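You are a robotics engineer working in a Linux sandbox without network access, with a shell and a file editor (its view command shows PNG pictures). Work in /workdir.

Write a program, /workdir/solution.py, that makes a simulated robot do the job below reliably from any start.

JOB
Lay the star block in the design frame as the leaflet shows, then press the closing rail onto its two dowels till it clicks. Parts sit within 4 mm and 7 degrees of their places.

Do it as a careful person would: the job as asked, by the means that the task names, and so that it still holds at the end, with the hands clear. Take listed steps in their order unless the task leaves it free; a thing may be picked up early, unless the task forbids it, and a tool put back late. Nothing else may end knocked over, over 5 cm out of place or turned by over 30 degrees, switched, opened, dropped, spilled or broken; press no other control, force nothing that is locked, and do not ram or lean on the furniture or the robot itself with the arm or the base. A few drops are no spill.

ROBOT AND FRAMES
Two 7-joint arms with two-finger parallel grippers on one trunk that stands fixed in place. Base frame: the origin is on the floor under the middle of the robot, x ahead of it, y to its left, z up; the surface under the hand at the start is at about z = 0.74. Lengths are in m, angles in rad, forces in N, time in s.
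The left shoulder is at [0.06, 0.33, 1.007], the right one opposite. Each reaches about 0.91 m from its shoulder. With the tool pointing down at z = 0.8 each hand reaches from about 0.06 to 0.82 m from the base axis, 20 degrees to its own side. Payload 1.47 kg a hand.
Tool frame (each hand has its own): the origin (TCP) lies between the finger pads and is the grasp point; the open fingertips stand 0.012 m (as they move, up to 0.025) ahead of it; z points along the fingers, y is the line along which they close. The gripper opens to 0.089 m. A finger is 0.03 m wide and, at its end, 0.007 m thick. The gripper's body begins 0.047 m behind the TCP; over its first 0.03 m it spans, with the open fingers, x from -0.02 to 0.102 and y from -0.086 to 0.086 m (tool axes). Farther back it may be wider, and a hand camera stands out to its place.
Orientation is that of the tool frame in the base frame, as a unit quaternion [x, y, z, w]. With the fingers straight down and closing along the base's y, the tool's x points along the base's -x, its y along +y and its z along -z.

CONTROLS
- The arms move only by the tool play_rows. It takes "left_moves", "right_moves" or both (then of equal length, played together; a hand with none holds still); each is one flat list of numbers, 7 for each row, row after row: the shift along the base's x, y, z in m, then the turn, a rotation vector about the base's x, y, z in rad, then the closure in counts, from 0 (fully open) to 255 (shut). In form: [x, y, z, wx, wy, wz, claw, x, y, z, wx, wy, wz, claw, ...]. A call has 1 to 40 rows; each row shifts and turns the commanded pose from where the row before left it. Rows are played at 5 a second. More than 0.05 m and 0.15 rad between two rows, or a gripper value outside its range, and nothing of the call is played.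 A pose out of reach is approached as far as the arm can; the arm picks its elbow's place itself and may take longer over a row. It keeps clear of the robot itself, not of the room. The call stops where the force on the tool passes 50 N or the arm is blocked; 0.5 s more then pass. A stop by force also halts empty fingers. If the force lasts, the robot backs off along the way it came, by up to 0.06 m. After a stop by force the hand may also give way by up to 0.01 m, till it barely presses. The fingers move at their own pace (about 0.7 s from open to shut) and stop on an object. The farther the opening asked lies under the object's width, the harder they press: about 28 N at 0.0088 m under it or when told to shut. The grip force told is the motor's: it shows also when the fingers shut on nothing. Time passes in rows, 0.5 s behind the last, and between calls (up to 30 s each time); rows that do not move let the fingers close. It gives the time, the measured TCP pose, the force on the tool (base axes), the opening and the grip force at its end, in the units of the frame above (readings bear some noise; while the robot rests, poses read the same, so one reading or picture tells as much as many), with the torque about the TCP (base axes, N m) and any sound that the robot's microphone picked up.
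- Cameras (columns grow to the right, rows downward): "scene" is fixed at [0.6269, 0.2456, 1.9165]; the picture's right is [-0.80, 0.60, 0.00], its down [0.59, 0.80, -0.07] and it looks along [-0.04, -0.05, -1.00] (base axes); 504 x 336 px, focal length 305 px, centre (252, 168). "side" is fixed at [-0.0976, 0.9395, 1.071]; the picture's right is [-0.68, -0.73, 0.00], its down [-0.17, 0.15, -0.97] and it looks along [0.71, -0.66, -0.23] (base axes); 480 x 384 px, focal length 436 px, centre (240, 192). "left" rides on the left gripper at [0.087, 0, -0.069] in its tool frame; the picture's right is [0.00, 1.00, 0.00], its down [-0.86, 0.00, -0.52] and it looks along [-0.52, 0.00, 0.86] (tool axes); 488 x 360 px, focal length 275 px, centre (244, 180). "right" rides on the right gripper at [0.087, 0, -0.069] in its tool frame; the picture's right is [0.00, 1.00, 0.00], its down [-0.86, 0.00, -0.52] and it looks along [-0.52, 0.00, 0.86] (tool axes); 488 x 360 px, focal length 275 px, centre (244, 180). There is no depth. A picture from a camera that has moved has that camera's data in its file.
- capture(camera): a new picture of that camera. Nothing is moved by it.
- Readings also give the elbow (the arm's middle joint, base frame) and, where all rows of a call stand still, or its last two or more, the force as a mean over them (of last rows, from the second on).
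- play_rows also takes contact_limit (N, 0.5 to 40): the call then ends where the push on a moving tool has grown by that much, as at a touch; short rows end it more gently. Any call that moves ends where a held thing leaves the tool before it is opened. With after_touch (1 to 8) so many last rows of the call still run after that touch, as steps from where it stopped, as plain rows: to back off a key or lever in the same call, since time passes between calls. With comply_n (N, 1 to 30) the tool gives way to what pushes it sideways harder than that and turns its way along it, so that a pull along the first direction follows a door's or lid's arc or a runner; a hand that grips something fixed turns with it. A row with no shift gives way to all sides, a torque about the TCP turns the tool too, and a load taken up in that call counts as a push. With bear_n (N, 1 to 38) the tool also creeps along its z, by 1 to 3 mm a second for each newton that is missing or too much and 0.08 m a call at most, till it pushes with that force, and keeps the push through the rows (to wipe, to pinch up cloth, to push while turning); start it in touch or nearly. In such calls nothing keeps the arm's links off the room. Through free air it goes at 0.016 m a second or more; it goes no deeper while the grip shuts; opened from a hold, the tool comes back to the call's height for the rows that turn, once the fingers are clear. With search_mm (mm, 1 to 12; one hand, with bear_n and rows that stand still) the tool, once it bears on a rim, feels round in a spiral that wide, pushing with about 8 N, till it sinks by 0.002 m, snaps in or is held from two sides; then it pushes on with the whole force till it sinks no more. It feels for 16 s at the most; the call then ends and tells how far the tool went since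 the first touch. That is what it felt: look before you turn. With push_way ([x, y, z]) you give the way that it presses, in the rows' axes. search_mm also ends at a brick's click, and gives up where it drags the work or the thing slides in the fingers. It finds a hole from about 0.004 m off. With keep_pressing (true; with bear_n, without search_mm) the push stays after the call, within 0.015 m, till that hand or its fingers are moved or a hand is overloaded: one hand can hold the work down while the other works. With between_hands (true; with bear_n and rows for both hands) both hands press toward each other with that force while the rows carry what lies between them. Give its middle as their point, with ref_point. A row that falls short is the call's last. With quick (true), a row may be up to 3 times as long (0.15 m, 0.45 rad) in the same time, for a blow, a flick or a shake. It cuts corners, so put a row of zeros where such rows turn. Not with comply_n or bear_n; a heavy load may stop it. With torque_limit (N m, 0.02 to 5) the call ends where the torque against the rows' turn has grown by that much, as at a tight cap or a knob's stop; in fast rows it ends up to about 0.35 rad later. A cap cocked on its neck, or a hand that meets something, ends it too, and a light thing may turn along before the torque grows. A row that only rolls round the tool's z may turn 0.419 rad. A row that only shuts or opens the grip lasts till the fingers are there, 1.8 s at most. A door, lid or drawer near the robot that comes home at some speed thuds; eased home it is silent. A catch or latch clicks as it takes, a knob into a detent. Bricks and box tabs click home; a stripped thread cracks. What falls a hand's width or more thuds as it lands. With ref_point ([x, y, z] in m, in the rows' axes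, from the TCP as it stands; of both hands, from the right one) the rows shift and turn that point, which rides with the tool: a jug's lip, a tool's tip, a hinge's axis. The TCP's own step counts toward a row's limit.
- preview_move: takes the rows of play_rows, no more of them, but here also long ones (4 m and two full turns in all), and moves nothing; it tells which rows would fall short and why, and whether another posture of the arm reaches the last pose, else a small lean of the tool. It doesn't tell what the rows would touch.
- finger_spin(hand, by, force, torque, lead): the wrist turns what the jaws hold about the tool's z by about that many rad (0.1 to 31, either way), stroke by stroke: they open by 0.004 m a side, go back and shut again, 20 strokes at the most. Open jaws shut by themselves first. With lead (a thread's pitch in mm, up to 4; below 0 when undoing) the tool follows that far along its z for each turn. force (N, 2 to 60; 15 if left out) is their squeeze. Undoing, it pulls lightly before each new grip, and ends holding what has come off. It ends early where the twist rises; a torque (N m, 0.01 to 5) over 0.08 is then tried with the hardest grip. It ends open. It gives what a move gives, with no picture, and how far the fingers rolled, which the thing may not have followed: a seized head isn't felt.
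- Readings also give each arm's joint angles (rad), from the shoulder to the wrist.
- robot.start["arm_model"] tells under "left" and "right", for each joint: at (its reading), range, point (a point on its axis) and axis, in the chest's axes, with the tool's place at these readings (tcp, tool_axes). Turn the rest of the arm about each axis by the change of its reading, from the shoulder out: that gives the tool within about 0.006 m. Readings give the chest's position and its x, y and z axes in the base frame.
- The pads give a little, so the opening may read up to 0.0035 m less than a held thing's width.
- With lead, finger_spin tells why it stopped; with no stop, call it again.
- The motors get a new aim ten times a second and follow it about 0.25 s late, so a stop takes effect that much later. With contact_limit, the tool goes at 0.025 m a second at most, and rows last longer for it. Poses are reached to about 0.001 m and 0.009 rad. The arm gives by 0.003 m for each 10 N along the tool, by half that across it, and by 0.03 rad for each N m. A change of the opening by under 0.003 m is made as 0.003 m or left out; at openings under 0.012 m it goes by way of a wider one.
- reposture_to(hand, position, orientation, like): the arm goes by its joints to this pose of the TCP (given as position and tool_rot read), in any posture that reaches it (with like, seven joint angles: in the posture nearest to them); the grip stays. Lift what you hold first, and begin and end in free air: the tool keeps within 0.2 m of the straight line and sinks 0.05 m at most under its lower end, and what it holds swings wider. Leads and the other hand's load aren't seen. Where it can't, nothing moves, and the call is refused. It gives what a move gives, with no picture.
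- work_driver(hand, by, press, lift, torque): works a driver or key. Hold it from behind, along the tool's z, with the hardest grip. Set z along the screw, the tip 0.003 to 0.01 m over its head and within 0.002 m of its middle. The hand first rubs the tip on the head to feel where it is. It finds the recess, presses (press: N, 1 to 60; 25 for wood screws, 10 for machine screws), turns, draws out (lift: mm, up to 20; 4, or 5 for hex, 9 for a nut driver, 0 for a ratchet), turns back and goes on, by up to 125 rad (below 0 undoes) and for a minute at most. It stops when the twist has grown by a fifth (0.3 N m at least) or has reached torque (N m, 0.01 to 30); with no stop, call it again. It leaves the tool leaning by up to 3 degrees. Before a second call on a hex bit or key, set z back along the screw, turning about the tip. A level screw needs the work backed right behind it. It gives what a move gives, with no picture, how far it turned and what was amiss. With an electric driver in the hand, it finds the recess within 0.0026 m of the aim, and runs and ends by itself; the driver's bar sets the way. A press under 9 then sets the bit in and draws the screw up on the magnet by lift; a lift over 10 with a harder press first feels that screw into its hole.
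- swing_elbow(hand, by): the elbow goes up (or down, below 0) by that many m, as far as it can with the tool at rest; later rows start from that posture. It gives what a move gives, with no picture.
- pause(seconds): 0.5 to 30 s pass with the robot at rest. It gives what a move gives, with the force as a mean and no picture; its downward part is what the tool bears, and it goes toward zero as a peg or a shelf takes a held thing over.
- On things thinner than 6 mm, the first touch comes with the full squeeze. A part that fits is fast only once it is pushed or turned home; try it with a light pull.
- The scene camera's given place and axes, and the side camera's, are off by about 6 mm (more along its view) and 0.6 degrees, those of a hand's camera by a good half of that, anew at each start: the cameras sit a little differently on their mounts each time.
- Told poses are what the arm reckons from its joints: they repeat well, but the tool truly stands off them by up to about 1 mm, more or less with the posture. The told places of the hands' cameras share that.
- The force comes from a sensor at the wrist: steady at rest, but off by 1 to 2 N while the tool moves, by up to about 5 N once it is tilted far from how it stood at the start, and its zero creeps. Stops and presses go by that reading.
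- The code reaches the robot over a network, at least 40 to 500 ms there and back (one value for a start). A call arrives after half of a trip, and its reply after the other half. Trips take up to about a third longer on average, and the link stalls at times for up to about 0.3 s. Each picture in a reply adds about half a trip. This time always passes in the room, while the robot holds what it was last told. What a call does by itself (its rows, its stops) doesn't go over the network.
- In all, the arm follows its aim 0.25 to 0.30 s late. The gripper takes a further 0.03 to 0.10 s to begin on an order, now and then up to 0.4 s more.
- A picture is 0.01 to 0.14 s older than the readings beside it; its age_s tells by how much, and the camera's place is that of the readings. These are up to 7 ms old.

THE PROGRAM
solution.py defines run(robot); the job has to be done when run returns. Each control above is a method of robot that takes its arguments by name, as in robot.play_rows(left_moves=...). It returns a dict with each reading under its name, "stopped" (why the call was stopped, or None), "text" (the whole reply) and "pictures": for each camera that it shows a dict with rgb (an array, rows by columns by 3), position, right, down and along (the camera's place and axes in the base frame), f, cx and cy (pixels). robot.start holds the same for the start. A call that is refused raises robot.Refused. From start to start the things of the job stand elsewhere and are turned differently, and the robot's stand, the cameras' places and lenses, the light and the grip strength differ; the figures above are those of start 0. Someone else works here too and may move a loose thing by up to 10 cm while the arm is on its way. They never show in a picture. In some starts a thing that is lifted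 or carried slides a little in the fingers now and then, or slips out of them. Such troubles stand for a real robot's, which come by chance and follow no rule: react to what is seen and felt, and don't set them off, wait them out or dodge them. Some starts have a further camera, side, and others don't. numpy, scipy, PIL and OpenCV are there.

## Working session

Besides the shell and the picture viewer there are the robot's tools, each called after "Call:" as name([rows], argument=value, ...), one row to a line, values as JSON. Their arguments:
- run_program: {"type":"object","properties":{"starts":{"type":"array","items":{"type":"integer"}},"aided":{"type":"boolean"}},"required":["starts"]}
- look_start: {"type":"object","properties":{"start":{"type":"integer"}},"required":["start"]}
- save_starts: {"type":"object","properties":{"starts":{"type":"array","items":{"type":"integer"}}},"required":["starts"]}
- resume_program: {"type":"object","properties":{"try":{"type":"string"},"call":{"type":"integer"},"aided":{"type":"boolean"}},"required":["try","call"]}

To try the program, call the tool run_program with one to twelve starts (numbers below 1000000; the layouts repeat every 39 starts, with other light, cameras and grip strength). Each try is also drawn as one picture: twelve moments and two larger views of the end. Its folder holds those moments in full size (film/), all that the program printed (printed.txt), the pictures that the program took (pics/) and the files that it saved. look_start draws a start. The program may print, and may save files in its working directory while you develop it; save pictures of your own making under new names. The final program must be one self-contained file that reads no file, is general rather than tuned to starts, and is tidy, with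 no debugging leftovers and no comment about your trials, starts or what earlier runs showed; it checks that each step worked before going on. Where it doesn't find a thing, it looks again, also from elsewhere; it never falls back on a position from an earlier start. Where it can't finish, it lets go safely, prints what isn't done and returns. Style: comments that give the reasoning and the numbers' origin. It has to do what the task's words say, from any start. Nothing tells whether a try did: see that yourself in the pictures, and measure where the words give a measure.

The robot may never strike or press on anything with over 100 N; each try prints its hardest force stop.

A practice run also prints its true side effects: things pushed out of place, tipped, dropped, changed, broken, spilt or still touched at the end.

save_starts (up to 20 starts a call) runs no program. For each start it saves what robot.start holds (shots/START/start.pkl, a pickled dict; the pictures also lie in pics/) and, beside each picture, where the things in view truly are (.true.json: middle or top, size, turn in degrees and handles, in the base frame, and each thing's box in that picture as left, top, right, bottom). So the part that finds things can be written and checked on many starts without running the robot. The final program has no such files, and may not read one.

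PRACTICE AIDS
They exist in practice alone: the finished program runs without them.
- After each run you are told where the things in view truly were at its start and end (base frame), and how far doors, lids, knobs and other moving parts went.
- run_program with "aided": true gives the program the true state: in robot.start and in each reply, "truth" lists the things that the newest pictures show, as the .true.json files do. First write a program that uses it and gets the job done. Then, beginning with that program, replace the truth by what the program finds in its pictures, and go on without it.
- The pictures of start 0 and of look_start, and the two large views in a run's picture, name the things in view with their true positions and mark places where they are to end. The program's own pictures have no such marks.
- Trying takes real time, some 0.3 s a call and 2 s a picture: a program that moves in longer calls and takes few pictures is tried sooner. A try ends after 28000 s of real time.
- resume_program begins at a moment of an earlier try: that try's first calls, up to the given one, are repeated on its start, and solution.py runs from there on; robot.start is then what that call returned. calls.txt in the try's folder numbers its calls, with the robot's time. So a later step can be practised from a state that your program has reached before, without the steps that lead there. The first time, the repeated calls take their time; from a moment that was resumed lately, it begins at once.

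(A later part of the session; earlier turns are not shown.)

```bash
cd /workdir && cat src/d_arm.py src/e_plan.py; cat dv.py st.py mont.py; cat t9.py
```

```text
# ---------------------------------------------------------------- the arms

class Setback(Exception):
    """A step did not go as planned; the job has to look again."""


FULL_OPENING = 0.0888
STRETCH_LIMIT = 0.642     # of 0.649 m from shoulder to wrist with a straight elbow
TWIST_LIMIT = 155 * DEG   # the last joint ends at 175 degrees


def tool_axes(heading, pitch=0.0):
    """Fingers down, with the camera toward heading; pitch leans the fingers that way."""
    return rot_z(heading) @ np.diag([1.0, -1.0, -1.0]) @ rot([0, pitch, 0])


class Arm:
    def __init__(self, robot, side):
        self.robot, self.side = robot, side
        self.sign = 1 if side == "left" else -1
        self.shoulder = np.add(robot.start["chest position"], robot.start["arm_model"][side]["point"][0])
        rest = np.array([0.33, 0.56 * self.sign, 1.05])   # high up, out of the other arm's way
        self.rest, self.rest_joints = Pose(rest, tool_axes(self.bearing(rest))), None
        self.mount, self.table_colour = Pose(), None
        self.closure, self.sounds = 0, []
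        self.load = self.held = None   # the kind of thing in the fingers, and its pose in the tool frame
        self.read(robot.start)

    def listen(self, reply):
        self.sounds += [line for line in reply["text"].splitlines() if line.startswith("heard")]
        return reply

    def read(self, reply):
        own = {key[len(self.side) + 1:]: value for key, value in reply.items() if key.startswith(self.side)}
        self.pose = Pose(own["position"], Rotation.from_quat(own["tool_rot"]).as_matrix())
        self.opening, self.force, self.joints = own["width"], np.array(own["ft_force"]), own["joint angles"]
        return self.listen(reply)

    def look(self):
        picture = self.listen(self.robot.capture(camera=self.side))["pictures"][self.side]
        view = View(picture, self.mount, self.opening, self.table_colour)
        if self.table_colour is None:
            self.table_colour = view.table_colour
        return view

    def bearing(self, point):
        return np.arctan2(point[1] - self.shoulder[1], point[0] - self.shoulder[0])

    def twist(self, pose):
        """About the last joint's angle: 0 with the camera on the side away from the shoulder."""
        return wrap(pose.yaw - self.bearing(pose.p))

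    def stretch(self, pose):
        """From shoulder to wrist. By the arm model, the wrist is 0.247 m behind the TCP and 0.076 m aside."""
        to_hand = pose.backed(0.247).p - self.shoulder
        along = to_hand @ pose.R[:, 2]
        return np.hypot(along, np.sqrt(to_hand @ to_hand - along ** 2) - 0.076)

    def reaches(self, pose):
        return self.stretch(pose) < STRETCH_LIMIT and abs(self.twist(pose)) < TWIST_LIMIT

    def viewpoint(self, point, distance, twist=0.0, pitch=CAMERA_PITCH):
        """A tool pose that shows a point just above the picture's middle, or the nearest in reach."""
        R = tool_axes(self.bearing(point) + twist, pitch)
        pose = Pose(point - R @ CAMERA(distance * unit([0, -0.1, 1])), R)
        while self.stretch(pose) > STRETCH_LIMIT - 0.015:
            pose = pose.shifted(0.01 * unit((self.shoulder - pose.p) * [1, 1, 0]))
        return pose

    def way(self, goal, step=0.045):
        """Poses from here to goal, a row apart, turning the way round that the last joint allows."""
        start, joint = self.pose, self.sign * self.joints[6]
        twist = joint + wrap(self.twist(start) - joint)
        turn = self.twist(goal) - twist + wrap(self.bearing(goal.p) - self.bearing(start.p))
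        lean = rotvec(rot_z(-turn) @ goal.R @ start.R.T)
        rows = int(max(np.linalg.norm(goal.p - start.p) / step, np.hypot(turn, np.linalg.norm(lean)) / 0.14)) + 1
        return [Pose(start.p + t * (goal.p - start.p), rot_z(t * turn) @ rot(t * lean) @ start.R)
                for t in np.arange(rows + 1) / rows]

    def play(self, rows, **options):
        """Plays rows of shift and turn; tells whether they ran to their end without a touch."""
        moves = [float(number) for row in rows[:40] for number in (*row, self.closure)]
        stopped = self.read(self.robot.play_rows(**{self.side + "_moves": moves}, **options))["stopped"]
        if stopped and "as much as was asked" not in stopped:
            raise Setback(stopped)
        return not stopped

    def glide(self, goal, step=0.045, **options):
        """One call toward goal; two still rows let the arm catch up with its aim."""
        way = self.way(goal, step)
        rows = [(*(b.p - a.p), *rotvec(b.R @ a.R.T)) for a, b in zip(way, way[1:])]
        return self.play(rows + [np.zeros(6)] * 2, **options)

    def move(self, goal):
        """Through free air. A long way takes more than one call."""
        for _ in range(3):
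            self.glide(goal)
            if self.pose.near(goal, 3 * MM, 2 * DEG):
                return
        raise Setback(f"the {self.side} hand fell short of its aim")

    def feel(self, goal, force, step=2 * MM):
        """Toward goal until something pushes back with force. The stop comes 0.25 s late, hence short rows."""
        return self.glide(goal, step, contact_limit=force)

    def set_opening(self, opening, now=False):
        """Takes effect with the next move, or now, with the arm at rest."""
        self.closure = round(255 * (1 - opening / FULL_OPENING))
        if now:
            self.play([np.zeros(6)] * 2)

    def park(self):
        if self.pose.near(self.rest, 0.02, 0.2):
            return
        try:
            self.move(self.rest)
        except Setback:   # caught in an awkward posture: go by the joints instead
            posture = {"like": self.rest_joints} if self.rest_joints else {}
            self.read(self.robot.reposture_to(hand=self.side, position=self.rest.p.tolist(), **posture,
                                              orientation=Rotation.from_matrix(self.rest.R).as_quat().tolist()))
        self.rest_joints = self.rest_joints or list(self.joints)


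# ---------------------------------------------------------------- choosing a grasp

HOVER, CLOSE = 0.09, 0.03   # the hand looks from this far behind a grasp
CARRY_Z = FLOOR_Z + KNOB_TOP + 0.012   # a load's underside just clears the laid knobs, so a slip does no harm
PLAY_TO_PICK, PLAY_TO_LEAVE = 16 * MM, 7 * MM   # the opening, over the width of what is gripped


def grip_width(kind):
    return RAIL_WIDTH if kind == "rail" else 2 * KNOB_RADIUS


def grasp_at(heading, pitch, height, ahead=0.0):
    """A tool pose on a thing, with the fingertips' lowest edge at height over its underside.

    The more the fingers lean, the nearer to their lower corner they take it.
    """
    R = tool_axes(0, pitch)
    tip = fingertip(0.018)
    touch = R @ [-0.012 * min(1, pitch / (40 * DEG)), 0, tip]
    lowest = R @ [-0.015, 0, tip]
    return flat(0, 0, 0, heading) * Pose([ahead - touch[0], 0, height - lowest[2]], R)


def grasps(kind):
    """(cost, tool pose on the thing). Leaning the fingers outward adds up to 0.14 m of reach."""
    pitches = np.array([5, 15, 25, 35, 45]) * DEG
    if kind != "rail":
        return [(pitch ** 2, grasp_at(heading, pitch, PATCH_THICK + 3.5 * MM))
                for heading in np.arange(0, 360, 15) * DEG for pitch in pitches]
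    # Off its middle, so that the camera sees one end; high enough to clear the patches beside it.
    return [(4 * pitch ** 2 + 20 * abs(ahead - 0.04) + 100 * (8 * MM - height), grasp_at(heading, pitch, height, ahead))
            for heading in (0, np.pi) for pitch in (0, *pitches[1:]) for height in (8 * MM, 4 * MM)
            for ahead in (0.04, 0.065, 0.09, -0.05, -0.075)]


def box_points(xs, ys, zs):
    return np.array([[x, s * y, z] for x in xs for y in ys for z in zs for s in (1, -1)])


def hand_points(opening):
    """Points on the fingers, close enough together to meet a knob, and on the palm and the camera."""
    tip, inner = fingertip(opening), opening / 2
    return np.r_[box_points(np.linspace(-0.015, 0.015, 5), (inner, inner + 7 * MM), tip - np.array([0, 0.009, 0.018])),
                 box_points((-0.016, 0, 0.016), (inner + 12 * MM,), tip - np.array([0.02, 0.035])),
                 box_points((-0.02, 0.02), (0, 0.035, 0.07), (-0.047, -0.077)),
                 box_points((-0.045, 0.045), (0, 0.045), (-0.09, -0.15, -0.22)),
                 box_points((0.06, 0.105), (0, 0.04), (-0.047, -0.11))]


def crowding(points, obstacles):
    """A cost for coming within 8 mm of the (shape, pose) obstacles, and within 30 mm of the leaflet."""
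    cost = 0.0
    for shape, pose in obstacles:
        local = pose.inv()(points)
        if shape is LEAFLET:   # it is placed to about 15 mm
            cost += (max(0.03 - shape.distance(local).min(), 0) / 0.012) ** 2
        elif np.linalg.norm(local, axis=1).min() < shape.radius + 0.03:
            gap = shape.distance(local).min()
            cost += ramp(gap, 8 * MM, 0) ** 2 + 20 * ramp(gap, MM, -4 * MM)
    return cost


def strain(arm, grip, lift):
    """A cost for nearing the arm's limits at a tool pose, behind it and over it; infinite beyond them."""
    stretch = max(arm.stretch(pose) for pose in (grip, grip.backed(HOVER), grip.raised(lift)))
    twist = abs(arm.twist(grip))
    if stretch > STRETCH_LIMIT - 0.003 or twist > TWIST_LIMIT - 12 * DEG:
        return np.inf
    return 0.5 * ramp(stretch, 0.58, STRETCH_LIMIT) ** 2 + 0.4 * (twist / (120 * DEG)) ** 4


class Plan:
    def __init__(self, cost, arm, thing, grasp, goal):
        self.cost, self.arm, self.thing, self.grasp, self.goal = cost, arm, thing, grasp, goal
        self.grip = thing.pose * grasp


def choose_plan(arms, thing, goals, obstacles, failed):
    """The cheapest way for one hand to take a thing to one of the (cost, pose) goals, or None.

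    failed lists the tool poses at which a pick went wrong; others are preferred.
    """
    plans = []
    for arm in arms:
        for cost, grasp in grasps(thing.kind):
            grip = thing.pose * grasp
            cost += strain(arm, grip, CARRY_Z - thing.pose.p[2])
            if cost == np.inf:
                continue
            # Staying as the hand is saves a second look.
            cost += 0.15 * (not arm.pose.near(grip.backed(HOVER), 0.03, 12 * DEG))
            cost += sum(grip.near(pose, 0.02, 35 * DEG) for pose in failed)
            plans += [Plan(cost + more + strain(arm, goal * grasp, CARRY_Z - goal.p[2]), arm, thing, grasp, goal)
                      for more, goal in goals]
    picking, leaving = (hand_points(grip_width(thing.kind) + play) for play in (PLAY_TO_PICK, PLAY_TO_LEAVE))
    best = None
    for plan in sorted(plans, key=lambda plan: plan.cost):
        if plan.cost >= (best.cost if best else 25):
            break
        for points, grip in ((picking, plan.grip), (leaving, plan.goal * plan.grasp)):
            plan.cost += crowding(np.concatenate([grip.backed(back)(points) for back in (0, 0.012, CLOSE)]), obstacles)
        if plan.cost < (best.cost if best else 25):
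            best = plan
    return best
import pickle,glob,time,sys
exec(''.join(open(f).read() for f in ['src/a_head.py','src/b_shapes.py','src/c_vision.py','src/d_arm.py','src/e_plan.py']))
from mont import mont
np.set_printoptions(suppress=True,linewidth=200,precision=3)
def draw(v,fits,scale=2,others=[]):
    im=cv2.resize(v.rgb[...,::-1].astype(np.uint8),None,fx=scale,fy=scale,interpolation=cv2.INTER_CUBIC)
    for f in fits:
        pass
        for p in (v.project(f.pose(f.points))+.5)*scale-.5: cv2.circle(im,tuple((p*16).astype(int)),14,(0,255,0),-1,cv2.LINE_AA,4)
    return im
def tpose(t):
    k=t['name'].split()[0];k={'closing':'rail','design':'frame'}.get(k,k)
    if k not in SHAPES: return None,None
    P=flat(*t['centre'],t['yaw']*DEG)
    if SHAPES[k] is TRIANGLE: P=P.shifted(P.R@[-.0122,-.0122,0])
    return k,P
import json,glob,pickle,numpy as np
def truth(s):
    out={}
    for f in glob.glob(f'shots/{s}/pics/*.true.json'):
        for t in json.load(open(f))['things']:
            out[(t['name'],tuple(t['centre']))]=t
    return list(out.values())
if __name__=='__main__':
  for s in range(39):
    T=truth(s)
    d=pickle.load(open(f'shots/{s}/start.pkl','rb'))
    fr=[t for t in T if t['name']=='design frame'][0]
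    r=[t for t in T if t['name']=='closing rail']
    from collections import Counter
    c=Counter(t['name'].split()[0] for t in T)
    print(s,'frame',fr['centre'],fr['yaw'],'rail',[(x['centre'],x.get('yaw'),x.get('tilt')) for x in r],''.join(f'{k[0]}{v}' for k,v in sorted(c.items())),'tilts',[(t['name'][0],t.get('tilt')) for t in T if t.get('tilt') and 'patch' in t['name']],'side' in d['pictures'],d['left_position'],d['right_position'])
  names=Counter(t['name'] for s in range(39) for t in truth(s)); print(names)
  for n in names:
    P=np.array([t['centre'] for s in range(39) for t in truth(s) if t['name']==n]); print(n,P.min(0),P.max(0), set(tuple(t.get('size',())) for s in range(39) for t in truth(s) if t['name']==n))
import sys,cv2,numpy as np
def mont(files,cols,out,scale=1,labels=None):
    ims=[cv2.imread(f) if isinstance(f,str) else f for f in files]
    ims=[cv2.resize(i,None,fx=scale,fy=scale,interpolation=cv2.INTER_CUBIC) for i in ims]
    h=max(i.shape[0] for i in ims);w=max(i.shape[1] for i in ims)
    rows=(len(ims)+cols-1)//cols
    M=np.zeros((rows*h,cols*w,3),np.uint8)
    for k,i in enumerate(ims):
        if labels: cv2.putText(i,str(labels[k]),(4,16),0,0.55,(0,255,255),2)
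        M[k//cols*h:k//cols*h+i.shape[0],k%cols*w:k%cols*w+i.shape[1]]=i
    cv2.imwrite(out,M)
if __name__=='__main__':
    mont(sys.argv[4:],int(sys.argv[2]),sys.argv[1],float(sys.argv[3]))
exec(open('dv.py').read())
from st import truth
from types import SimpleNamespace as NS
print(CAMERA.R.T)
im=np.full((500,500,3),255,np.uint8)
for n,(k,P) in enumerate(SLOTS):
    q=footprint(SHAPES[k],P);uv=(250-q[:,::-1]*2200).astype(np.int32);cv2.fillPoly(im,[uv],{'blue':(255,120,0),'yellow':(0,220,255),'red':(0,0,255),'white':(200,200,200)}[k]);cv2.putText(im,str(n),tuple((250-P.p[1::-1]*2200).astype(int)),0,.6,(0,0,0),2)
cv2.imwrite('v/a.png',im)
for s in range(39):
    d=pickle.load(open(f'shots/{s}/start.pkl','rb'));d.setdefault('text','');arms=[Arm(NS(start=d),x) for x in('left','right')];T=truth(s);t0=time.time()
    things=[];leaf=None
    for t in T:
        k,P=tpose(t)
        if k=='frame': F=flat(*P.p[:2],FLOOR_Z,P.yaw+np.pi/2)
        elif k: things.append(NS(kind=k,pose=P.raised(-.008 if k=='rail' else -.0113)))
        elif 'leaflet' in t['name']: leaf=flat(*t['centre'][:2],.74,(t['yaw']+90)*DEG)*flat(-.0965,0,0,0)
    fixed=[(FRAME,F)]+([(LEAFLET,leaf*LEAFLET_AXES)] if leaf else []);out=[]
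    for k,S in SLOTS+[('rail',RAIL_PLACE)]:
        sh=SHAPES[k];goals=[(0,g) for g in sh.turns(F*S)];cands=[t for t in things if t.kind==k]
        if not cands: out.append(k[0]+'?');continue
        ob=lambda t:fixed+[(SHAPES[o.kind],o.pose) for o in things if o is not t]
        plans=[p for p in(choose_plan(arms,t,goals,ob(t),[]) for t in cands) if p];tag=''
        if not plans or min(p.cost for p in plans)>4:
            st=[(0,flat(.35,0 if k!='rail' else .2,.74,y)) for y in np.arange(0,360/sh.symmetry,45)*DEG];plans=[p for p in(choose_plan(arms,t,st,ob(t),[]) for t in cands) if p];tag='*'
        if not plans: out.append(k[0]+'!!'+str([t.pose.p[:2] for t in cands]));things.remove(cands[0]);continue
        p=min(plans,key=lambda p:p.cost);things.remove(p.thing);fixed.append((sh,F*S))
        if tag:
            t=NS(kind=k,pose=p.goal);p2=choose_plan(arms,t,goals,ob(t)[:len(fixed)-1],[]);tag='*' if p2 and p2.cost<4 else '*!!'
        out.append('%s%s%d%s'%(k[:2] if k=='rail' else k[0],p.arm.side[0].upper(),round(p.grasp.tilt/DEG),tag)+('(%.1f)'%p.cost if p.cost>2 else ''))
    print(s,'' if leaf else 'noleaf',*out,'%.0fs'%(time.time()-t0),flush=True)
```

View /workdir/start0/pics/000_scene.png

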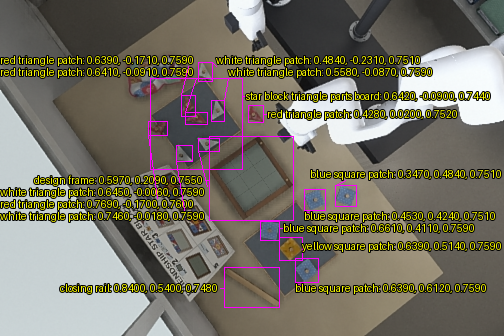

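```bash
cd /workdir && cat solution.py | head -120; ls runs; cat runs/008_start14/calls.txt | head -20; python3 st.py | cut -c1-330 | head -60
```

```text
import cv2
import numpy as np
from scipy.spatial.transform import Rotation

MM, DEG = 1e-3, np.pi / 180
UP = np.array([0.0, 0.0, 1.0])
TABLE_Z = 0.74


# ---------------------------------------------------------------- geometry

def wrap(angle):
    return (angle + np.pi) % (2 * np.pi) - np.pi


def unit(v):
    return v / np.linalg.norm(v)


def rot(vector):
    return cv2.Rodrigues(np.array(vector, float))[0]


def rot_z(angle):
    return rot([0, 0, angle])


def rotvec(matrix):
    return Rotation.from_matrix(matrix).as_rotvec()


class Pose:
    """A rigid placing: pose(points) maps points, pose * other chains two."""

    def __init__(self, p=(0, 0, 0), R=None):
        self.p = np.array(p, float)
        self.R = np.eye(3) if R is None else R

    def __call__(self, points):
        return np.asarray(points) @ self.R.T + self.p

    def __mul__(self, other):
        return Pose(self(other.p), self.R @ other.R)

    def inv(self):
        return Pose(-self.R.T @ self.p, self.R.T)

    def shifted(self, by):
        return Pose(self.p + by, self.R)

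    @property
    def yaw(self):
        """Heading of the x axis once the z axis is swung upright (or straight down)."""
        R, sign = self.R, np.sign(self.R[2, 2])
        return np.arctan2(R[1, 0] - sign * R[0, 1], R[0, 0] + sign * R[1, 1])

    @property
    def tilt(self):
        return np.arccos(min(1.0, abs(self.R[2, 2])))


def flat(x, y, z, yaw):
    return Pose([x, y, z], rot_z(yaw))


# The hand camera in the tool frame, as given; its axes are right, down and along.
_S, _C = 0.5157, 0.8568
CAMERA = Pose([0.087, 0, -0.069], np.array([[0, 1, 0], [-_C, 0, -_S], [-_S, 0, _C]]).T / np.array([1, np.hypot(_S, _C), np.hypot(_S, _C)]))
DEBUG = False
np.set_printoptions(suppress=True,precision=4,linewidth=200)
def run(robot):
    r=robot.start;print(list(r))
    seen=set(l.split(':')[0] for l in r['text'].split('\n'))
    for k in range(14):
        r=robot.play_rows(left_moves=[0,0,-.0015,0,0,0,255]+[0,0,0,0,0,0,255]*2)
        print(r['left_position'],r['left_ft_force'],r['left_width'],r['stopped'],[l for l in r['text'].split('\n') if not l.startswith(('left_','right_','chest','t:','left joints'))])
        if r['stopped']: break
    print([t for t in robot.capture(camera='left')['truth'] if 'rail' in t['name']])
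003_start0
004_start0
005_start0
006_start1
007_start14
007_start17
007_start18
007_start22
007_start23
007_start29
007_start3
007_start8
008_start14
009_start14
1 4.2 s play_rows
2 9.9 s play_rows
3 12.1 s play_rows
4 13.3 s play_rows
5 14.8 s play_rows
6 16.9 s play_rows
7 18.2 s play_rows
8 20.7 s play_rows
9 20.8 s capture
10 22.4 s play_rows
11 22.6 s capture
12 25.1 s play_rows
13 25.2 s capture
14 26.4 s play_rows
15 26.5 s capture
16 28.1 s play_rows
17 28.2 s capture
18 30.8 s play_rows
19 30.9 s capture
20 32.4 s play_rows
0 frame [0.597, 0.209, 0.755] -92.0 rail [([0.84, 0.54, 0.748], 111.0, 0)] b4c1d1r4s1w4y1 tilts [('w', 22), ('r', 13)] True [0.425, 0.1825, 1.0168] [0.3746, -0.1145, 1.0912]
1 frame [0.572, 0.166, 0.755] -91.0 rail [([0.74, 0.496, 0.754], -133.0, 4)] b4c1d1r4s1w4y1 tilts [] True [0.4102, 0.2134, 1.034] [0.424, -0.1857, 1.0597]
2 frame [0.607, 0.019, 0.755] -90.0 rail [([0.724, 0.306, 0.748], -90.0, 0)] b4c1d1d1r4w4y1 tilts [('b', 10), ('w', 10)] True [0.3904, 0.0326, 1.0695] [0.4641, -0.4094, 1.0328]
3 frame [0.642, 0.069, 0.755] -92.0 rail [([0.604, 0.479, 0.756], -100.0, 0)] b4c1d1r4s1w4y1 tilts [('b', 8), ('b', 9)] True [0.4475, 0.1182, 1.0336] [0.3895, -0.2497, 1.0818]
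4 frame [0.577, 0.152, 0.755] -90.0 rail [([0.697, 0.424, 0.756], -94.0, 0)] b4c1d1r4s1w4y1 tilts [('r', 15)] True [0.3623, 0.1471, 1.085] [0.4375, -0.1524, 1.0247]
5 frame [0.626, 0.055, 0.755] -93.0 rail [([0.791, 0.328, 0.748], 84.0, 0)] b4c1d1r4s1w4y1 tilts [] True [0.4544, 0.0873, 1.0203] [0.392, -0.2454, 1.0934]
6 frame [0.581, 0.032, 0.755] -95.0 rail [([0.666, 0.366, 0.756], 85.0, 0)] b4c1d1r4s1w4y1 tilts [('w', 16), ('r', 10)] True [0.3839, 0.0786, 1.0587] [0.3792, -0.3758, 1.0685]
7 frame [0.585, 0.016, 0.755] -95.0 rail [([0.642, 0.375, 0.756], 81.0, 0)] b4c1d1d1r4w4y1 tilts [('w', 11)] True [0.4627, 0.0025, 1.0563] [0.455, -0.4802, 1.0513]
8 frame [0.576, 0.121, 0.755] -92.0 rail [([0.723, 0.432, 0.754], -82.0, 14)] b4c1d1d1r4w4y1 tilts [] True [0.4406, 0.1412, 1.0403] [0.4772, -0.335, 1.0173]
9 frame [0.577, 0.01, 0.755] -87.0 rail [([0.632, 0.418, 0.756], 85.0, 0)] b4c1d1d1r4w4y1 tilts [('w', 9), ('b', 11), ('b', 10)] True [0.3885, 0.0448, 1.0935] [0.444, -0.4624, 1.0539]
10 frame [0.535, 0.073, 0.755] -88.0 rail [([0.676, 0.355, 0.756], -90.0, 0)] b4c1d1r4s1w4y1 tilts [('b', 8)] True [0.3804, 0.0902, 1.0927] [0.3767, -0.268, 1.0679]
11 frame [0.54, 0.011, 0.755] -92.0 rail [([0.805, 0.373, 0.748], 77.0, 0)] b4c1d1l1r4w4y1 tilts [('w', 11)] True [0.5264, 0.0076, 0.9976] [0.4076, -0.3606, 1.093]
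12 frame [0.652, 0.057, 0.755] -87.0 rail [([0.713, 0.436, 0.756], -164.0, 0)] b4c1d1d1r4w4y1 tilts [('b', 13)] True [0.387, 0.0603, 1.0598] [0.4702, -0.37, 1.0479]
13 frame [0.577, 0.112, 0.755] -84.0 rail [([0.727, 0.468, 0.756], -132.0, 6)] b4c1d1r4s1w4y1 tilts [('b', 6), ('b', 11), ('b', 9)] True [0.4857, 0.1049, 1.011] [0.3884, -0.2522, 1.0938]
14 frame [0.645, 0.065, 0.755] -91.0 rail [([0.735, 0.378, 0.756], -83.0, 0)] b4c1d1r4s1w4y1 tilts [('r', 14), ('w', 15), ('w', 13)] True [0.4516, 0.1011, 0.9956] [0.4096, -0.3337, 1.0562]
15 frame [0.611, 0.171, 0.755] -93.0 rail [([0.672, 0.489, 0.756], -89.0, 0)] b4c1d1d1r4w4y1 tilts [('b', 10), ('b', 7)] True [0.439, 0.1468, 0.9987] [0.4622, -0.2835, 1.0146]
16 frame [0.632, 0.218, 0.755] -90.0 rail [([0.738, 0.51, 0.756], -88.0, 0)] b4c1d1r4s1w4y1 tilts [('b', 6), ('w', 11)] True [0.4566, 0.2768, 1.034] [0.4455, -0.1245, 1.058]
17 frame [0.576, 0.17, 0.755] -90.0 rail [([0.343, 0.361, 0.748], -73.0, 0)] b4c1d1r4s1w4y1 tilts [('b', 6), ('w', 26)] True [0.4405, 0.1417, 1.0001] [0.4135, -0.2097, 1.05]
18 frame [0.603, 0.206, 0.755] -88.0 rail [([0.715, 0.491, 0.756], -86.0, 0)] b4c1d1r4s1w4y1 tilts [('b', 9), ('b', 7), ('b', 9), ('r', 19)] True [0.4144, 0.2063, 1.044] [0.4191, -0.1963, 1.0281]
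19 frame [0.55, 0.057, 0.755] -89.0 rail [([0.775, 0.472, 0.748], -75.0, 0)] b4c1d1r4s1w4y1 tilts [('w', 8), ('r', 10)] True [0.4531, 0.0941, 1.0268] [0.4822, -0.3045, 1.0242]
20 frame [0.685, 0.111, 0.755] -92.0 rail [([0.746, 0.486, 0.756], 89.0, 0)] b4c1d1r4s1w4y1 tilts [('w', 13), ('w', 9), ('r', 16)] True [0.3761, 0.1076, 1.0621] [0.4764, -0.2834, 0.9869]
21 frame [0.571, 0.077, 0.755] -87.0 rail [([0.697, 0.415, 0.756], 91.0, 0)] b4c1d1r4s1w4y1 tilts [('r', 12), ('r', 14), ('r', 18), ('w', 15)] True [0.4519, 0.0989, 1.0528] [0.4235, -0.3191, 1.0334]
22 frame [0.608, 0.018, 0.755] -92.0 rail [([0.803, 0.308, 0.754], -7.0, 3)] b4c1d1r4s1w4y1 tilts [('w', 9), ('r', 13)] True [0.39, 0.0384, 1.0468] [0.4469, -0.3638, 1.0389]
23 frame [0.605, 0.018, 0.755] -98.0 rail [([0.768, 0.358, 0.748], 117.0, 0)] b4c1d1d1r4w4y1 tilts [('w', 14), ('r', 15), ('b', 7)] True [0.4519, 0.1018, 1.0087] [0.4834, -0.4316, 1.0794]
24 frame [0.604, 0.102, 0.755] -87.0 rail [([0.665, 0.387, 0.756], 75.0, 0)] b4c1d1r4s1w4y1 tilts [] True [0.378, 0.1029, 1.0626] [0.4162, -0.2024, 1.036]
25 frame [0.648, 0.165, 0.755] -92.0 rail [([0.802, 0.434, 0.756], 104.0, 0)] b4c1d1r4s1w4y1 tilts [('r', 10)] True [0.4411, 0.1398, 1.0228] [0.4154, -0.2042, 1.0943]
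26 frame [0.59, 0.101, 0.755] -89.0 rail [([0.645, 0.475, 0.756], -89.0, 0)] b4c1d1r4s1w4y1 tilts [('w', 12)] True [0.4563, 0.0785, 1.0014] [0.4192, -0.1967, 1.0619]
27 frame [0.584, 0.24, 0.755] -89.0 rail [([0.802, 0.5, 0.753], -3.0, 3)] b4c1d1d1r4w4y1 tilts [('b', 8)] True [0.4617, 0.242, 1.0425] [0.424, -0.1858, 1.0246]
28 frame [0.559, 0.218, 0.755] -91.0 rail [([0.57, 0.714, 0.748], 180.0, 0)] b4c1d1r4s1w4y1 tilts [('w', 16), ('b', 11)] True [0.3677, 0.1343, 1.0783] [0.4362, -0.153, 1.023]
29 frame [0.589, 0.116, 0.755] -90.0 rail [([0.743, 0.429, 0.754], 155.0, 3)] b4c1d1r4s1w4y1 tilts [('w', 12), ('b', 10), ('w', 16), ('b', 9)] True [0.4527, 0.0964, 1.0254] [0.4004, -0.2311, 1.0653]
30 frame [0.572, 0.22, 0.755] -91.0 rail [([0.821, 0.574, 0.748], 109.0, 0)] b4c1d1r4s1w4y1 tilts [] True [0.434, 0.1608, 1.0438] [0.4367, -0.1517, 1.0216]
31 frame [0.611, 0.119, 0.755] -84.0 rail [([0.754, 0.456, 0.756], -58.0, 0)] b4c1d1r4s1w4y1 tilts [('b', 9)] True [0.5159, 0.0912, 1.0168] [0.5734, -0.2763, 0.9986]
32 frame [0.636, 0.215, 0.755] -85.0 rail [([0.743, 0.52, 0.756], -88.0, 0)] b4c1d1r4s1w4y1 tilts [] True [0.4694, 0.2543, 0.9862] [0.366, -0.1407, 1.0925]
33 frame [0.621, 0.022, 0.755] -88.0 rail [([0.804, 0.329, 0.754], 137.0, 4)] b4c1d1r4s1w4y1 tilts [('b', 6), ('w', 12), ('w', 12)] True [0.4573, 0.0698, 1.0189] [0.4273, -0.3202, 1.0215]
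34 frame [0.607, 0.215, 0.755] -84.0 rail [([0.731, 0.657, 0.756], 152.0, 0)] b4c1d1r4s1w4y1 tilts [('b', 6), ('b', 6)] True [0.4033, 0.2267, 1.0818] [0.4339, -0.1611, 1.0682]
35 frame [0.593, 0.162, 0.755] -87.0 rail [([0.766, 0.486, 0.754], -25.0, 3)] b4c1d1r4s1w4y1 tilts [('b', 6)] True [0.421, 0.1922, 1.0627] [0.4098, -0.2155, 1.0832]
36 frame [0.605, 0.113, 0.755] -84.0 rail [([0.745, 0.418, 0.748], -98.0, 0)] b4c1d1r4s1w4y1 tilts [('r', 16)] True [0.4541, 0.0921, 1.0517] [0.414, -0.2074, 1.0934]
37 frame [0.603, 0.059, 0.755] -90.0 rail [([0.403, 0.325, 0.753], 5.0, 3)] b4c1d1r4s1w4y1 tilts [] True [0.3842, 0.0759, 1.0901] [0.4004, -0.2321, 1.0912]
38 frame [0.658, 0.127, 0.755] -82.0 rail [([0.826, 0.429, 0.754], -13.0, 3)] b4c1d1r4w4y1 tilts [('w', 10), ('r', 17)] True [0.3788, 0.0991, 1.0623] [0.3891, -0.2506, 1.0937]
Counter({'blue square patch': 156, 'red triangle patch': 156, 'white triangle patch': 156, 'design frame': 39, 'yellow square patch': 39, 'closing rail': 39, 'star block triangle parts board': 27, 'doll quilt': 8, 'star block square parts board': 2, 'leaflet': 1})
design frame [0.535 0.01  0.755] [0.685 0.24  0.755] {(0.232, 0.232, 0.031)}
yellow square patch [0.546 0.305 0.759] [0.697 0.529 0.759] {(0.062, 0.062, 0.023)}
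blue square patch [ 0.27  -0.054  0.751] [0.827 0.713 0.759] {(0.062, 0.062, 0.023)}
red triangle patch [ 0.346 -0.415  0.751] [0.91  0.183 0.761] {(0.06, 0.06, 0.023)}
white triangle patch [ 0.278 -0.423  0.751] [0.759 0.096 0.762] {(0.06, 0.06, 0.023)}
closing rail [0.343 0.306 0.748] [0.84  0.714 0.756] {(0.232, 0.02, 0.016)}
star block triangle parts board [ 0.559 -0.269  0.744] [ 0.681 -0.065  0.744] {(0.26, 0.26, 0.008)}
doll quilt [ 0.591 -0.532  0.759] [ 0.641 -0.332  0.759] {()}
star block square parts board [0.636 0.355 0.744] [0.653 0.517 0.744] {(0.26, 0.26, 0.008)}
leaflet [ 0.857 -0.017  0.873] [ 0.857 -0.017  0.873] {(0.42, 0.193, 0.265)}
```

```bash
cd /workdir && cut -c1-220 runs/009_start14/printed.txt; echo; cut -c1-200 runs/008_start14/printed.txt | tail -45; cat t3.py | head -40
```

```text
['stopped', 'text', 't', 'left_position', 'left_tool_rot', 'left_ft_force', 'left_mean force', 'left_torque', 'left_width', 'left_grip_force', 'left_joint angles', 'left_elbow', 'right_position', 'right_tool_rot', 'right
[0.5387, 0.0675, 0.7877] [-1.3, 3.5, 11.1] 0.02 None []
[0.5387, 0.0674, 0.7876] [-3.4, 4.1, 15.0] 0.02 None []
[0.5384, 0.0673, 0.7867] [-3.7, 4.2, 15.8] 0.02 None ['heard: snap']
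[0.5384, 0.0673, 0.7867] [-5.2, 4.9, 19.3] 0.02 None []
[0.5384, 0.0673, 0.7866] [-6.1, 5.4, 21.2] 0.02 None []
[0.5384, 0.0672, 0.7866] [-8.2, 6.3, 25.1] 0.02 None []
[0.5386, 0.0674, 0.7858] [-8.6, 6.0, 26.1] 0.02 None []
[0.5385, 0.0669, 0.7842] [-9.3, 5.2, 26.3] 0.02 None []
[0.5385, 0.0669, 0.7841] [-10.6, 5.7, 29.4] 0.02 None []
[0.5385, 0.0668, 0.7841] [-11.9, 6.2, 31.2] 0.02 None []
[0.5385, 0.0668, 0.784] [-13.8, 7.1, 35.3] 0.02 None []
[0.5385, 0.0668, 0.784] [-15.1, 7.7, 37.2] 0.02 None []
[0.5385, 0.0668, 0.784] [-17.1, 8.5, 41.2] 0.02 None []
[0.5385, 0.0668, 0.784] [-18.3, 9.0, 43.3] 0.02 None []
[{'name': 'closing rail', 'centre': [0.539, 0.068, 0.767], 'size': [0.232, 0.02, 0.016], 'yaw': -91.0, 'tilt': 0, 'foot_top_z': [0.759, 0.775]}]

r16 [0.5375 0.0673 0.8011] w 0.02 F [ 0.2  0.1 -0.5] Tq [-0.02, 0.01, 0.02] None []
z12 11.7 [0.5381 0.0671 0.7977] w 0.02 F [1.  0.3 0. ] Tq [-0.03, -0.05, 0.01] None []
z10 10.5 [0.5385 0.0672 0.7965] w 0.02 F [ 2.3 -0.7  2.1] Tq [0.21, -0.13, -0.23] None []
z8 9.8 [0.5384 0.067  0.7958] w 0.02 F [ 1.8 -0.6  4.3] Tq [0.36, -0.06, -0.16] None []
z6 6.0 [0.5384 0.0677 0.792 ] w 0.02 F [ 3.2 -0.2  0.6] Tq [0.09, -0.11, -0.26] None []
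z5 5.8 [0.5384 0.0676 0.7918] w 0.02 F [3.6 0.4 1.2] Tq [0.11, -0.1, -0.26] None []
z4 4.8 [0.5384 0.0673 0.7908] w 0.02 F [ 3.5 -0.1  1.4] Tq [0.12, -0.12, -0.26] None []
z3 3.6 [0.5384 0.0672 0.7896] w 0.02 F [ 3.8 -0.1  1.2] Tq [0.14, -0.08, -0.23] None []
z2 3.0 [0.5383 0.0673 0.789 ] w 0.02 F [3.5 0.5 1.8] Tq [-0.04, -0.04, -0.25] None []
z1 2.6 [0.5384 0.0674 0.7886] w 0.02 F [ 2.5 -0.1  2.5] Tq [-0.12, -0.04, -0.19] None []
z0 2.0 [0.5385 0.0673 0.788 ] w 0.02 F [1.8 1.5 4.4] Tq [-0.22, -0.04, -0.2] None []
z-1 2.0 [0.5385 0.0673 0.788 ] w 0.02 F [1.5 2.  5.3] Tq [-0.25, 0.01, -0.22] None []
z-2 1.7 [0.5385 0.0673 0.7877] w 0.02 F [0.5 2.3 6.7] Tq [-0.28, 0.0, -0.2] None []
z-3 1.6 [0.5385 0.0673 0.7876] w 0.02 F [-0.5  2.8  8.8] Tq [-0.26, 0.04, -0.2] None []
z-4 1.6 [0.5385 0.0673 0.7876] w 0.02 F [-1.3  3.4 11.1] Tq [-0.24, 0.08, -0.2] None []
z-5 1.6 [0.5385 0.0672 0.7876] w 0.02 F [-2.4  3.7 13.1] Tq [-0.21, 0.09, -0.2] None []
z-6 1.5 [0.5385 0.0672 0.7875] w 0.02 F [-3.6  4.1 15.2] Tq [-0.15, 0.05, -0.2] None []
z-7 0.5 [0.5385 0.0673 0.7865] w 0.02 F [-3.4  4.3 15.6] Tq [-0.08, 0.12, -0.18] None []
z-8 0.5 [0.5385 0.0673 0.7865] w 0.02 F [-4.1  4.5 17.3] Tq [-0.1, 0.16, -0.19] None []
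z-9 0.4 [0.5385 0.0673 0.7864] w 0.02 F [-5.3  4.9 19.2] Tq [-0.03, 0.13, -0.18] None []
z-10 0.4 [0.5385 0.0673 0.7864] w 0.02 F [-6.1  5.2 21.2] Tq [-0.04, 0.16, -0.21] None []
t: 110.4
left_position: [0.5385, 0.0673, 0.7864]
left_tool_rot: [0.714, 0.7, -0.003, 0.003]
left_ft_force: [-6.1, 5.2, 21.2]
left_mean force: [-6.13, 5.35, 21.2]
left_torque: [-0.04, 0.16, -0.21]
left_width: 0.02
left_grip_force: 27.7
left_joint angles: [0.956, 0.559, -0.497, 1.913, 0.384, 0.763, 1.792]
left_elbow: [0.193, 0.1859, 1.231]
right_position: [0.3294, -0.5609, 1.0507]
right_tool_rot: [0.938, -0.348, 0.001, -0.002]
right_ft_force: [-0.4, -0.1, -0.3]
right_mean force: [-0.31, -0.18, -0.35]
right_torque: [0.01, -0.05, 0.01]
right_width: 0.0888
right_grip_force: 0.1
right_joint angles: [-0.761, -0.421, 0.04, 2.21, 0.023, 1.354, -0.019]
right_elbow: [0.0088, -0.279, 1.2959]
left joints allow a turn about the tool's z of: [5.76, -1.571]
chest position: [-0.0006, 0.0001, 1.0071]
chest axes: [[1.0, 0.0, 0.0005], [0.0, 1.0, -0.0001], [-0.0005, 0.0001, 1.0]]
left OFF [0.539 0.067 0.866] [ -1.1  -0.3 -10.8] None [] 0.483
[{'name': 'design frame', 'centre': [0.645, 0.065, 0.755], 'size': [0.232, 0.232, 0.031], 'yaw': -91.0, 'tilt': 0, 'foot_top_z': [0.74, 0.771]}, {'name': 'closing rail', 'centre': [0.539, 0.068, 0.767
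exec(open('dv.py').read())
M={};ims=[]
for s in (3,8,14,17,18,22,23,29):
    S,T=pickle.load(open(f'runs/007_start{s}/shots.pkl','rb'))
    t=[t for t in T if 'frame' in t['name']][0];F=flat(*t['centre'][:2],.759,(t['yaw']+90)*DEG)
    for side in('left','right'):
        if side=='right' and s in(8,22): continue
        mount=Pose();G=F
        for it in range(2):
            fits=[fit_frame(View(c,mount,c['width']),G) for c in S if c['tag']=='cal' and c['side']==side]
            mount,G,worst=camera_mount([f for f in fits if len(f.points)>50])
        print(s,side,mount.p*1e3,rotvec(mount.R)/DEG,(G.p-F.p)*1e3,'%.2f'%((G.yaw-F.yaw)/DEG),'worst %.2f'%(worst*1e3),[(len(f.points),float('%.2f'%f.support)) for f in fits])
        M[s,side]=(mount.p,mount.R)
        if s in(3,) : ims+=[draw(f.view,[f],1) for f in fits]
pickle.dump(M,open('mounts.pkl','wb'));mont(ims,4,'v/a.png')
```

```bash
cd /workdir && ls runs/008_start14 runs/008_start14/film; tail -5 runs/008_start14/calls.txt; grep -n "OFF" -B12 -A3 runs/008_start14/*.py g2.py g1.py 2>/dev/null | cut -c1-220 | head -60; grep -n "cal" g1.py g2.py e.py base.py 2>/dev/null | cut -c1-260 | head
```

```text
runs/008_start14:
calls.txt
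film
film.png
pics
printed.txt
shots.pkl
solution.py

runs/008_start14/film:
00_0s.png
01_17s.png
02_22s.png
03_34s.png
04_45s.png
05_60s.png
06_69s.png
07_79s.png
08_89s.png
09_100s.png
10_106s.png
11_114s.png
79 110.4 s play_rows
80 110.5 s capture
81 112.5 s play_rows
82 114.0 s play_rows
83 114.2 s capture
runs/008_start14/solution.py-193-    def stretch(s,P):
runs/008_start14/solution.py-194-        v=P([0,0,-.247])-s.shoulder;a=v@P.R[:,2];return np.hypot(a,np.sqrt(v@v-a*a)-.076)
runs/008_start14/solution.py-195-    def path(s,a,b,ta):
runs/008_start14/solution.py-196-        turn=s.twist(b)+s.bearing(b.p)-ta-s.bearing(a.p);rest=rotvec(rot_z(-turn)@b.R@a.R.T)
runs/008_start14/solution.py-197-        n=int(max(np.linalg.norm(b.p-a.p)/.045,np.hypot(turn,np.linalg.norm(rest))/.14))+1
runs/008_start14/solution.py-198-        return [Pose(a.p+t*(b.p-a.p),rot_z(t*turn)@rot(t*rest)@a.R) for t in np.arange(1,n+1)/n]
runs/008_start14/solution.py-199-    def go(s,*goals,settle=2,**k):
runs/008_start14/solution.py-200-        way=[s.aim];q=s.q[6]*(1 if s.side=='left' else -1);ta=q+wrap(s.twist(s.aim)-q)
runs/008_start14/solution.py-201-        for g in goals: way+=s.path(way[-1],g,ta);ta=s.twist(g)
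runs/008_start14/solution.py-202-        rows=[[*(b.p-a.p),*rotvec(b.R@a.R.T),s.claw] for a,b in zip(way,way[1:])]+[[0]*6+[s.claw]]*settle
runs/008_start14/solution.py-203-        for i in range(0,len(rows),40): r=s.read(s.robot.play_rows(**{s.side+'_moves':[float(x) for row in rows[i:i+40] for x in row]},**k))
runs/008_start14/solution.py-204-        e=s.pose.p-way[-1].p;s.aim=way[-1]
runs/008_start14/solution.py:205:        if r['stopped'] or np.linalg.norm(e)>.003: s.aim=s.pose;print(s.side,'OFF',way[-1].p.round(3),(e*1e3).round(1),r['stopped'],[l for l in r['text'].split('\n') if 'reach' in l],roun
runs/008_start14/solution.py-206-        return r
runs/008_start14/solution.py-207-    def grip(s,c):
runs/008_start14/solution.py-208-        s.claw=c;return s.go(settle=1)
g1.py:31:    x=least_squares(res,x,loss='soft_l1',f_scale=max(.3,reach/8),x_scale=1e-3,max_nfev=15).x
g2.py:35:        x=least_squares(res,x,loss='soft_l1',f_scale=max(.3,reach/8),x_scale=1e-3,max_nfev=15).x
```

```bash
cd /workdir && sed -n 208,275p runs/008_start14/solution.py | cut -c1-260
```

```text
        s.claw=c;return s.go(settle=1)
import pickle,time
np.set_printoptions(suppress=True,precision=4,linewidth=200)
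def run(robot):
    L,R=Arm(robot,'left'),Arm(robot,'right');shots=[];T={}
    def note(r):
        for t in r.get('truth') or []: T[(t['name'],tuple(t['centre']))]=t
    note(robot.start)
    def look(a,tag):
        r=robot.capture(camera=a.side);c=dict(r['pictures'][a.side]);c.update(tag=tag,side=a.side,width=a.width,tp=a.pose.p,tR=a.pose.R,truth=r['truth']);shots.append(c);return r['truth']
    def park(a):
        p=np.array([.33,np.sign(a.shoulder[1])*.56,1.05]);a.go(Pose(p,tool_axes(a.bearing(p))),settle=0)
    def st(tag,a=L): print(tag,a.pose.p,'w',a.width,'F',a.force,'Tq',a.r[a.side+'_torque'],a.r['stopped'],[l for l in a.r['text'].split('\n') if 'ound' in l or 'click' in l])
    park(R)
    things=list(T.values())
    fr=[t for t in things if 'frame' in t['name']][0];F=flat(*fr['centre'][:2],.758,(fr['yaw']+90)*DEG)
    # fingertip by touch
    for c in (170,205):
        L.claw=c;g=Pose([.36,.1,.79],tool_axes(0));L.go(g);L.go(g.shifted([0,0,-.035]),contact_limit=3);st('touch');L.go(g)
    blues=sorted([t for t in things if 'blue' in t['name']],key=lambda t:t['centre'][0])
    for t,pitch,cell in zip(blues,(0,40*DEG),((1,1),(0,1))):
        P=flat(*t['centre'][:2],t['foot_top_z'][0],wrap(t['yaw']*DEG*4)/4)
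        Rg=tool_axes(0,pitch);corner=np.array([-.015*min(1,pitch/.7)*.8,0,.025]);low=.015*np.sin(pitch)+.025*np.cos(pitch)
        G=Pose([-(Rg@corner)[0],0,.006+.0035+low],Rg)
        g=P*G;L.claw=170;L.go(Pose([*L.aim.p[:2],.87],L.aim.R),g.shifted([0,0,.1]));look(L,'hover')
        L.go(g.shifted([0,0,.035]));look(L,'low');L.go(g,contact_limit=5);st('down');look(L,'down');L.grip(255);st('grip');look(L,'grip')
        L.go(g.shifted([0,0,.05]));st('lift');look(L,'lift')
        p=F*flat(cell[0]*CELL,cell[1]*CELL,0,0)*G
        L.go(p.shifted([0,0,.032]));look(L,'over');L.go(p.shifted([0,0,.012]));look(L,'over2');L.go(p.shifted([0,0,-.004]),contact_limit=4);st('placed');look(L,'placed')
        L.grip(190);st('open');L.go(p.shifted([0,0,.04]));tr=look(L,'after');print([x for x in tr if 'blue' in x['name']],F([cell[0]*CELL,cell[1]*CELL,0]))
    t=[t for t in things if 'rail' in t['name']][0]
    P=flat(*t['centre'][:2],t['foot_top_z'][0],wrap(t['yaw']*DEG*2)/2)
    if P.yaw<0: P=P*flat(0,0,0,np.pi)
    G=Pose([0,0,.003+.025],tool_axes(0));g=P*G
    L.claw=140;L.go(Pose([*L.aim.p[:2],.87],L.aim.R),g.shifted([0,0,.1]));look(L,'rhover');L.go(g);L.grip(255);st('rgrip');L.go(g.shifted([0,0,.05]));look(L,'rlift')
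    # show the underside
    L.go(Pose([.5,.05,1.0],rot([-50*DEG,0,0])@tool_axes(0)))
    Rm=rot([50*DEG,0,0])@tool_axes(np.pi/2,31*DEG);R.go(Pose([.5,-.22,.95],Rm));look(R,'under');park(R)
    p=F*flat(DOWEL_X,0,0,np.pi/2)*G
    L.go(p.shifted([0,0,.05]));look(L,'rover');L.go(p.shifted([0,0,.016]));look(L,'rover2');st('r16')
    for z in (12,10,8,6,5,4,3,2,1,0,-1,-2,-3,-4,-5,-6,-7,-8,-9,-10):
        L.go(p.shifted([0,0,z*MM]),settle=3) if 0 else None
        L.read(robot.play_rows(left_moves=[0,0,float(p.p[2]+z*MM-L.aim.p[2]),0,0,0,255]+[0,0,0,0,0,0,255]*2));L.aim=p.shifted([0,0,z*MM]);st('z%d %.1f'%(z,(L.pose.p[2]-p.p[2])*1e3))
        if L.r['stopped'] or L.force[2]>40: break
    print(L.r['text']);look(L,'pressed');L.aim=L.pose;L.grip(140);L.go(p.shifted([0,0,.08]));tr=look(L,'rafter');print([x for x in tr if 'rail' in x['name'] or 'frame' in x['name']])
    pickle.dump(shots,open('shots.pkl','wb'))
```

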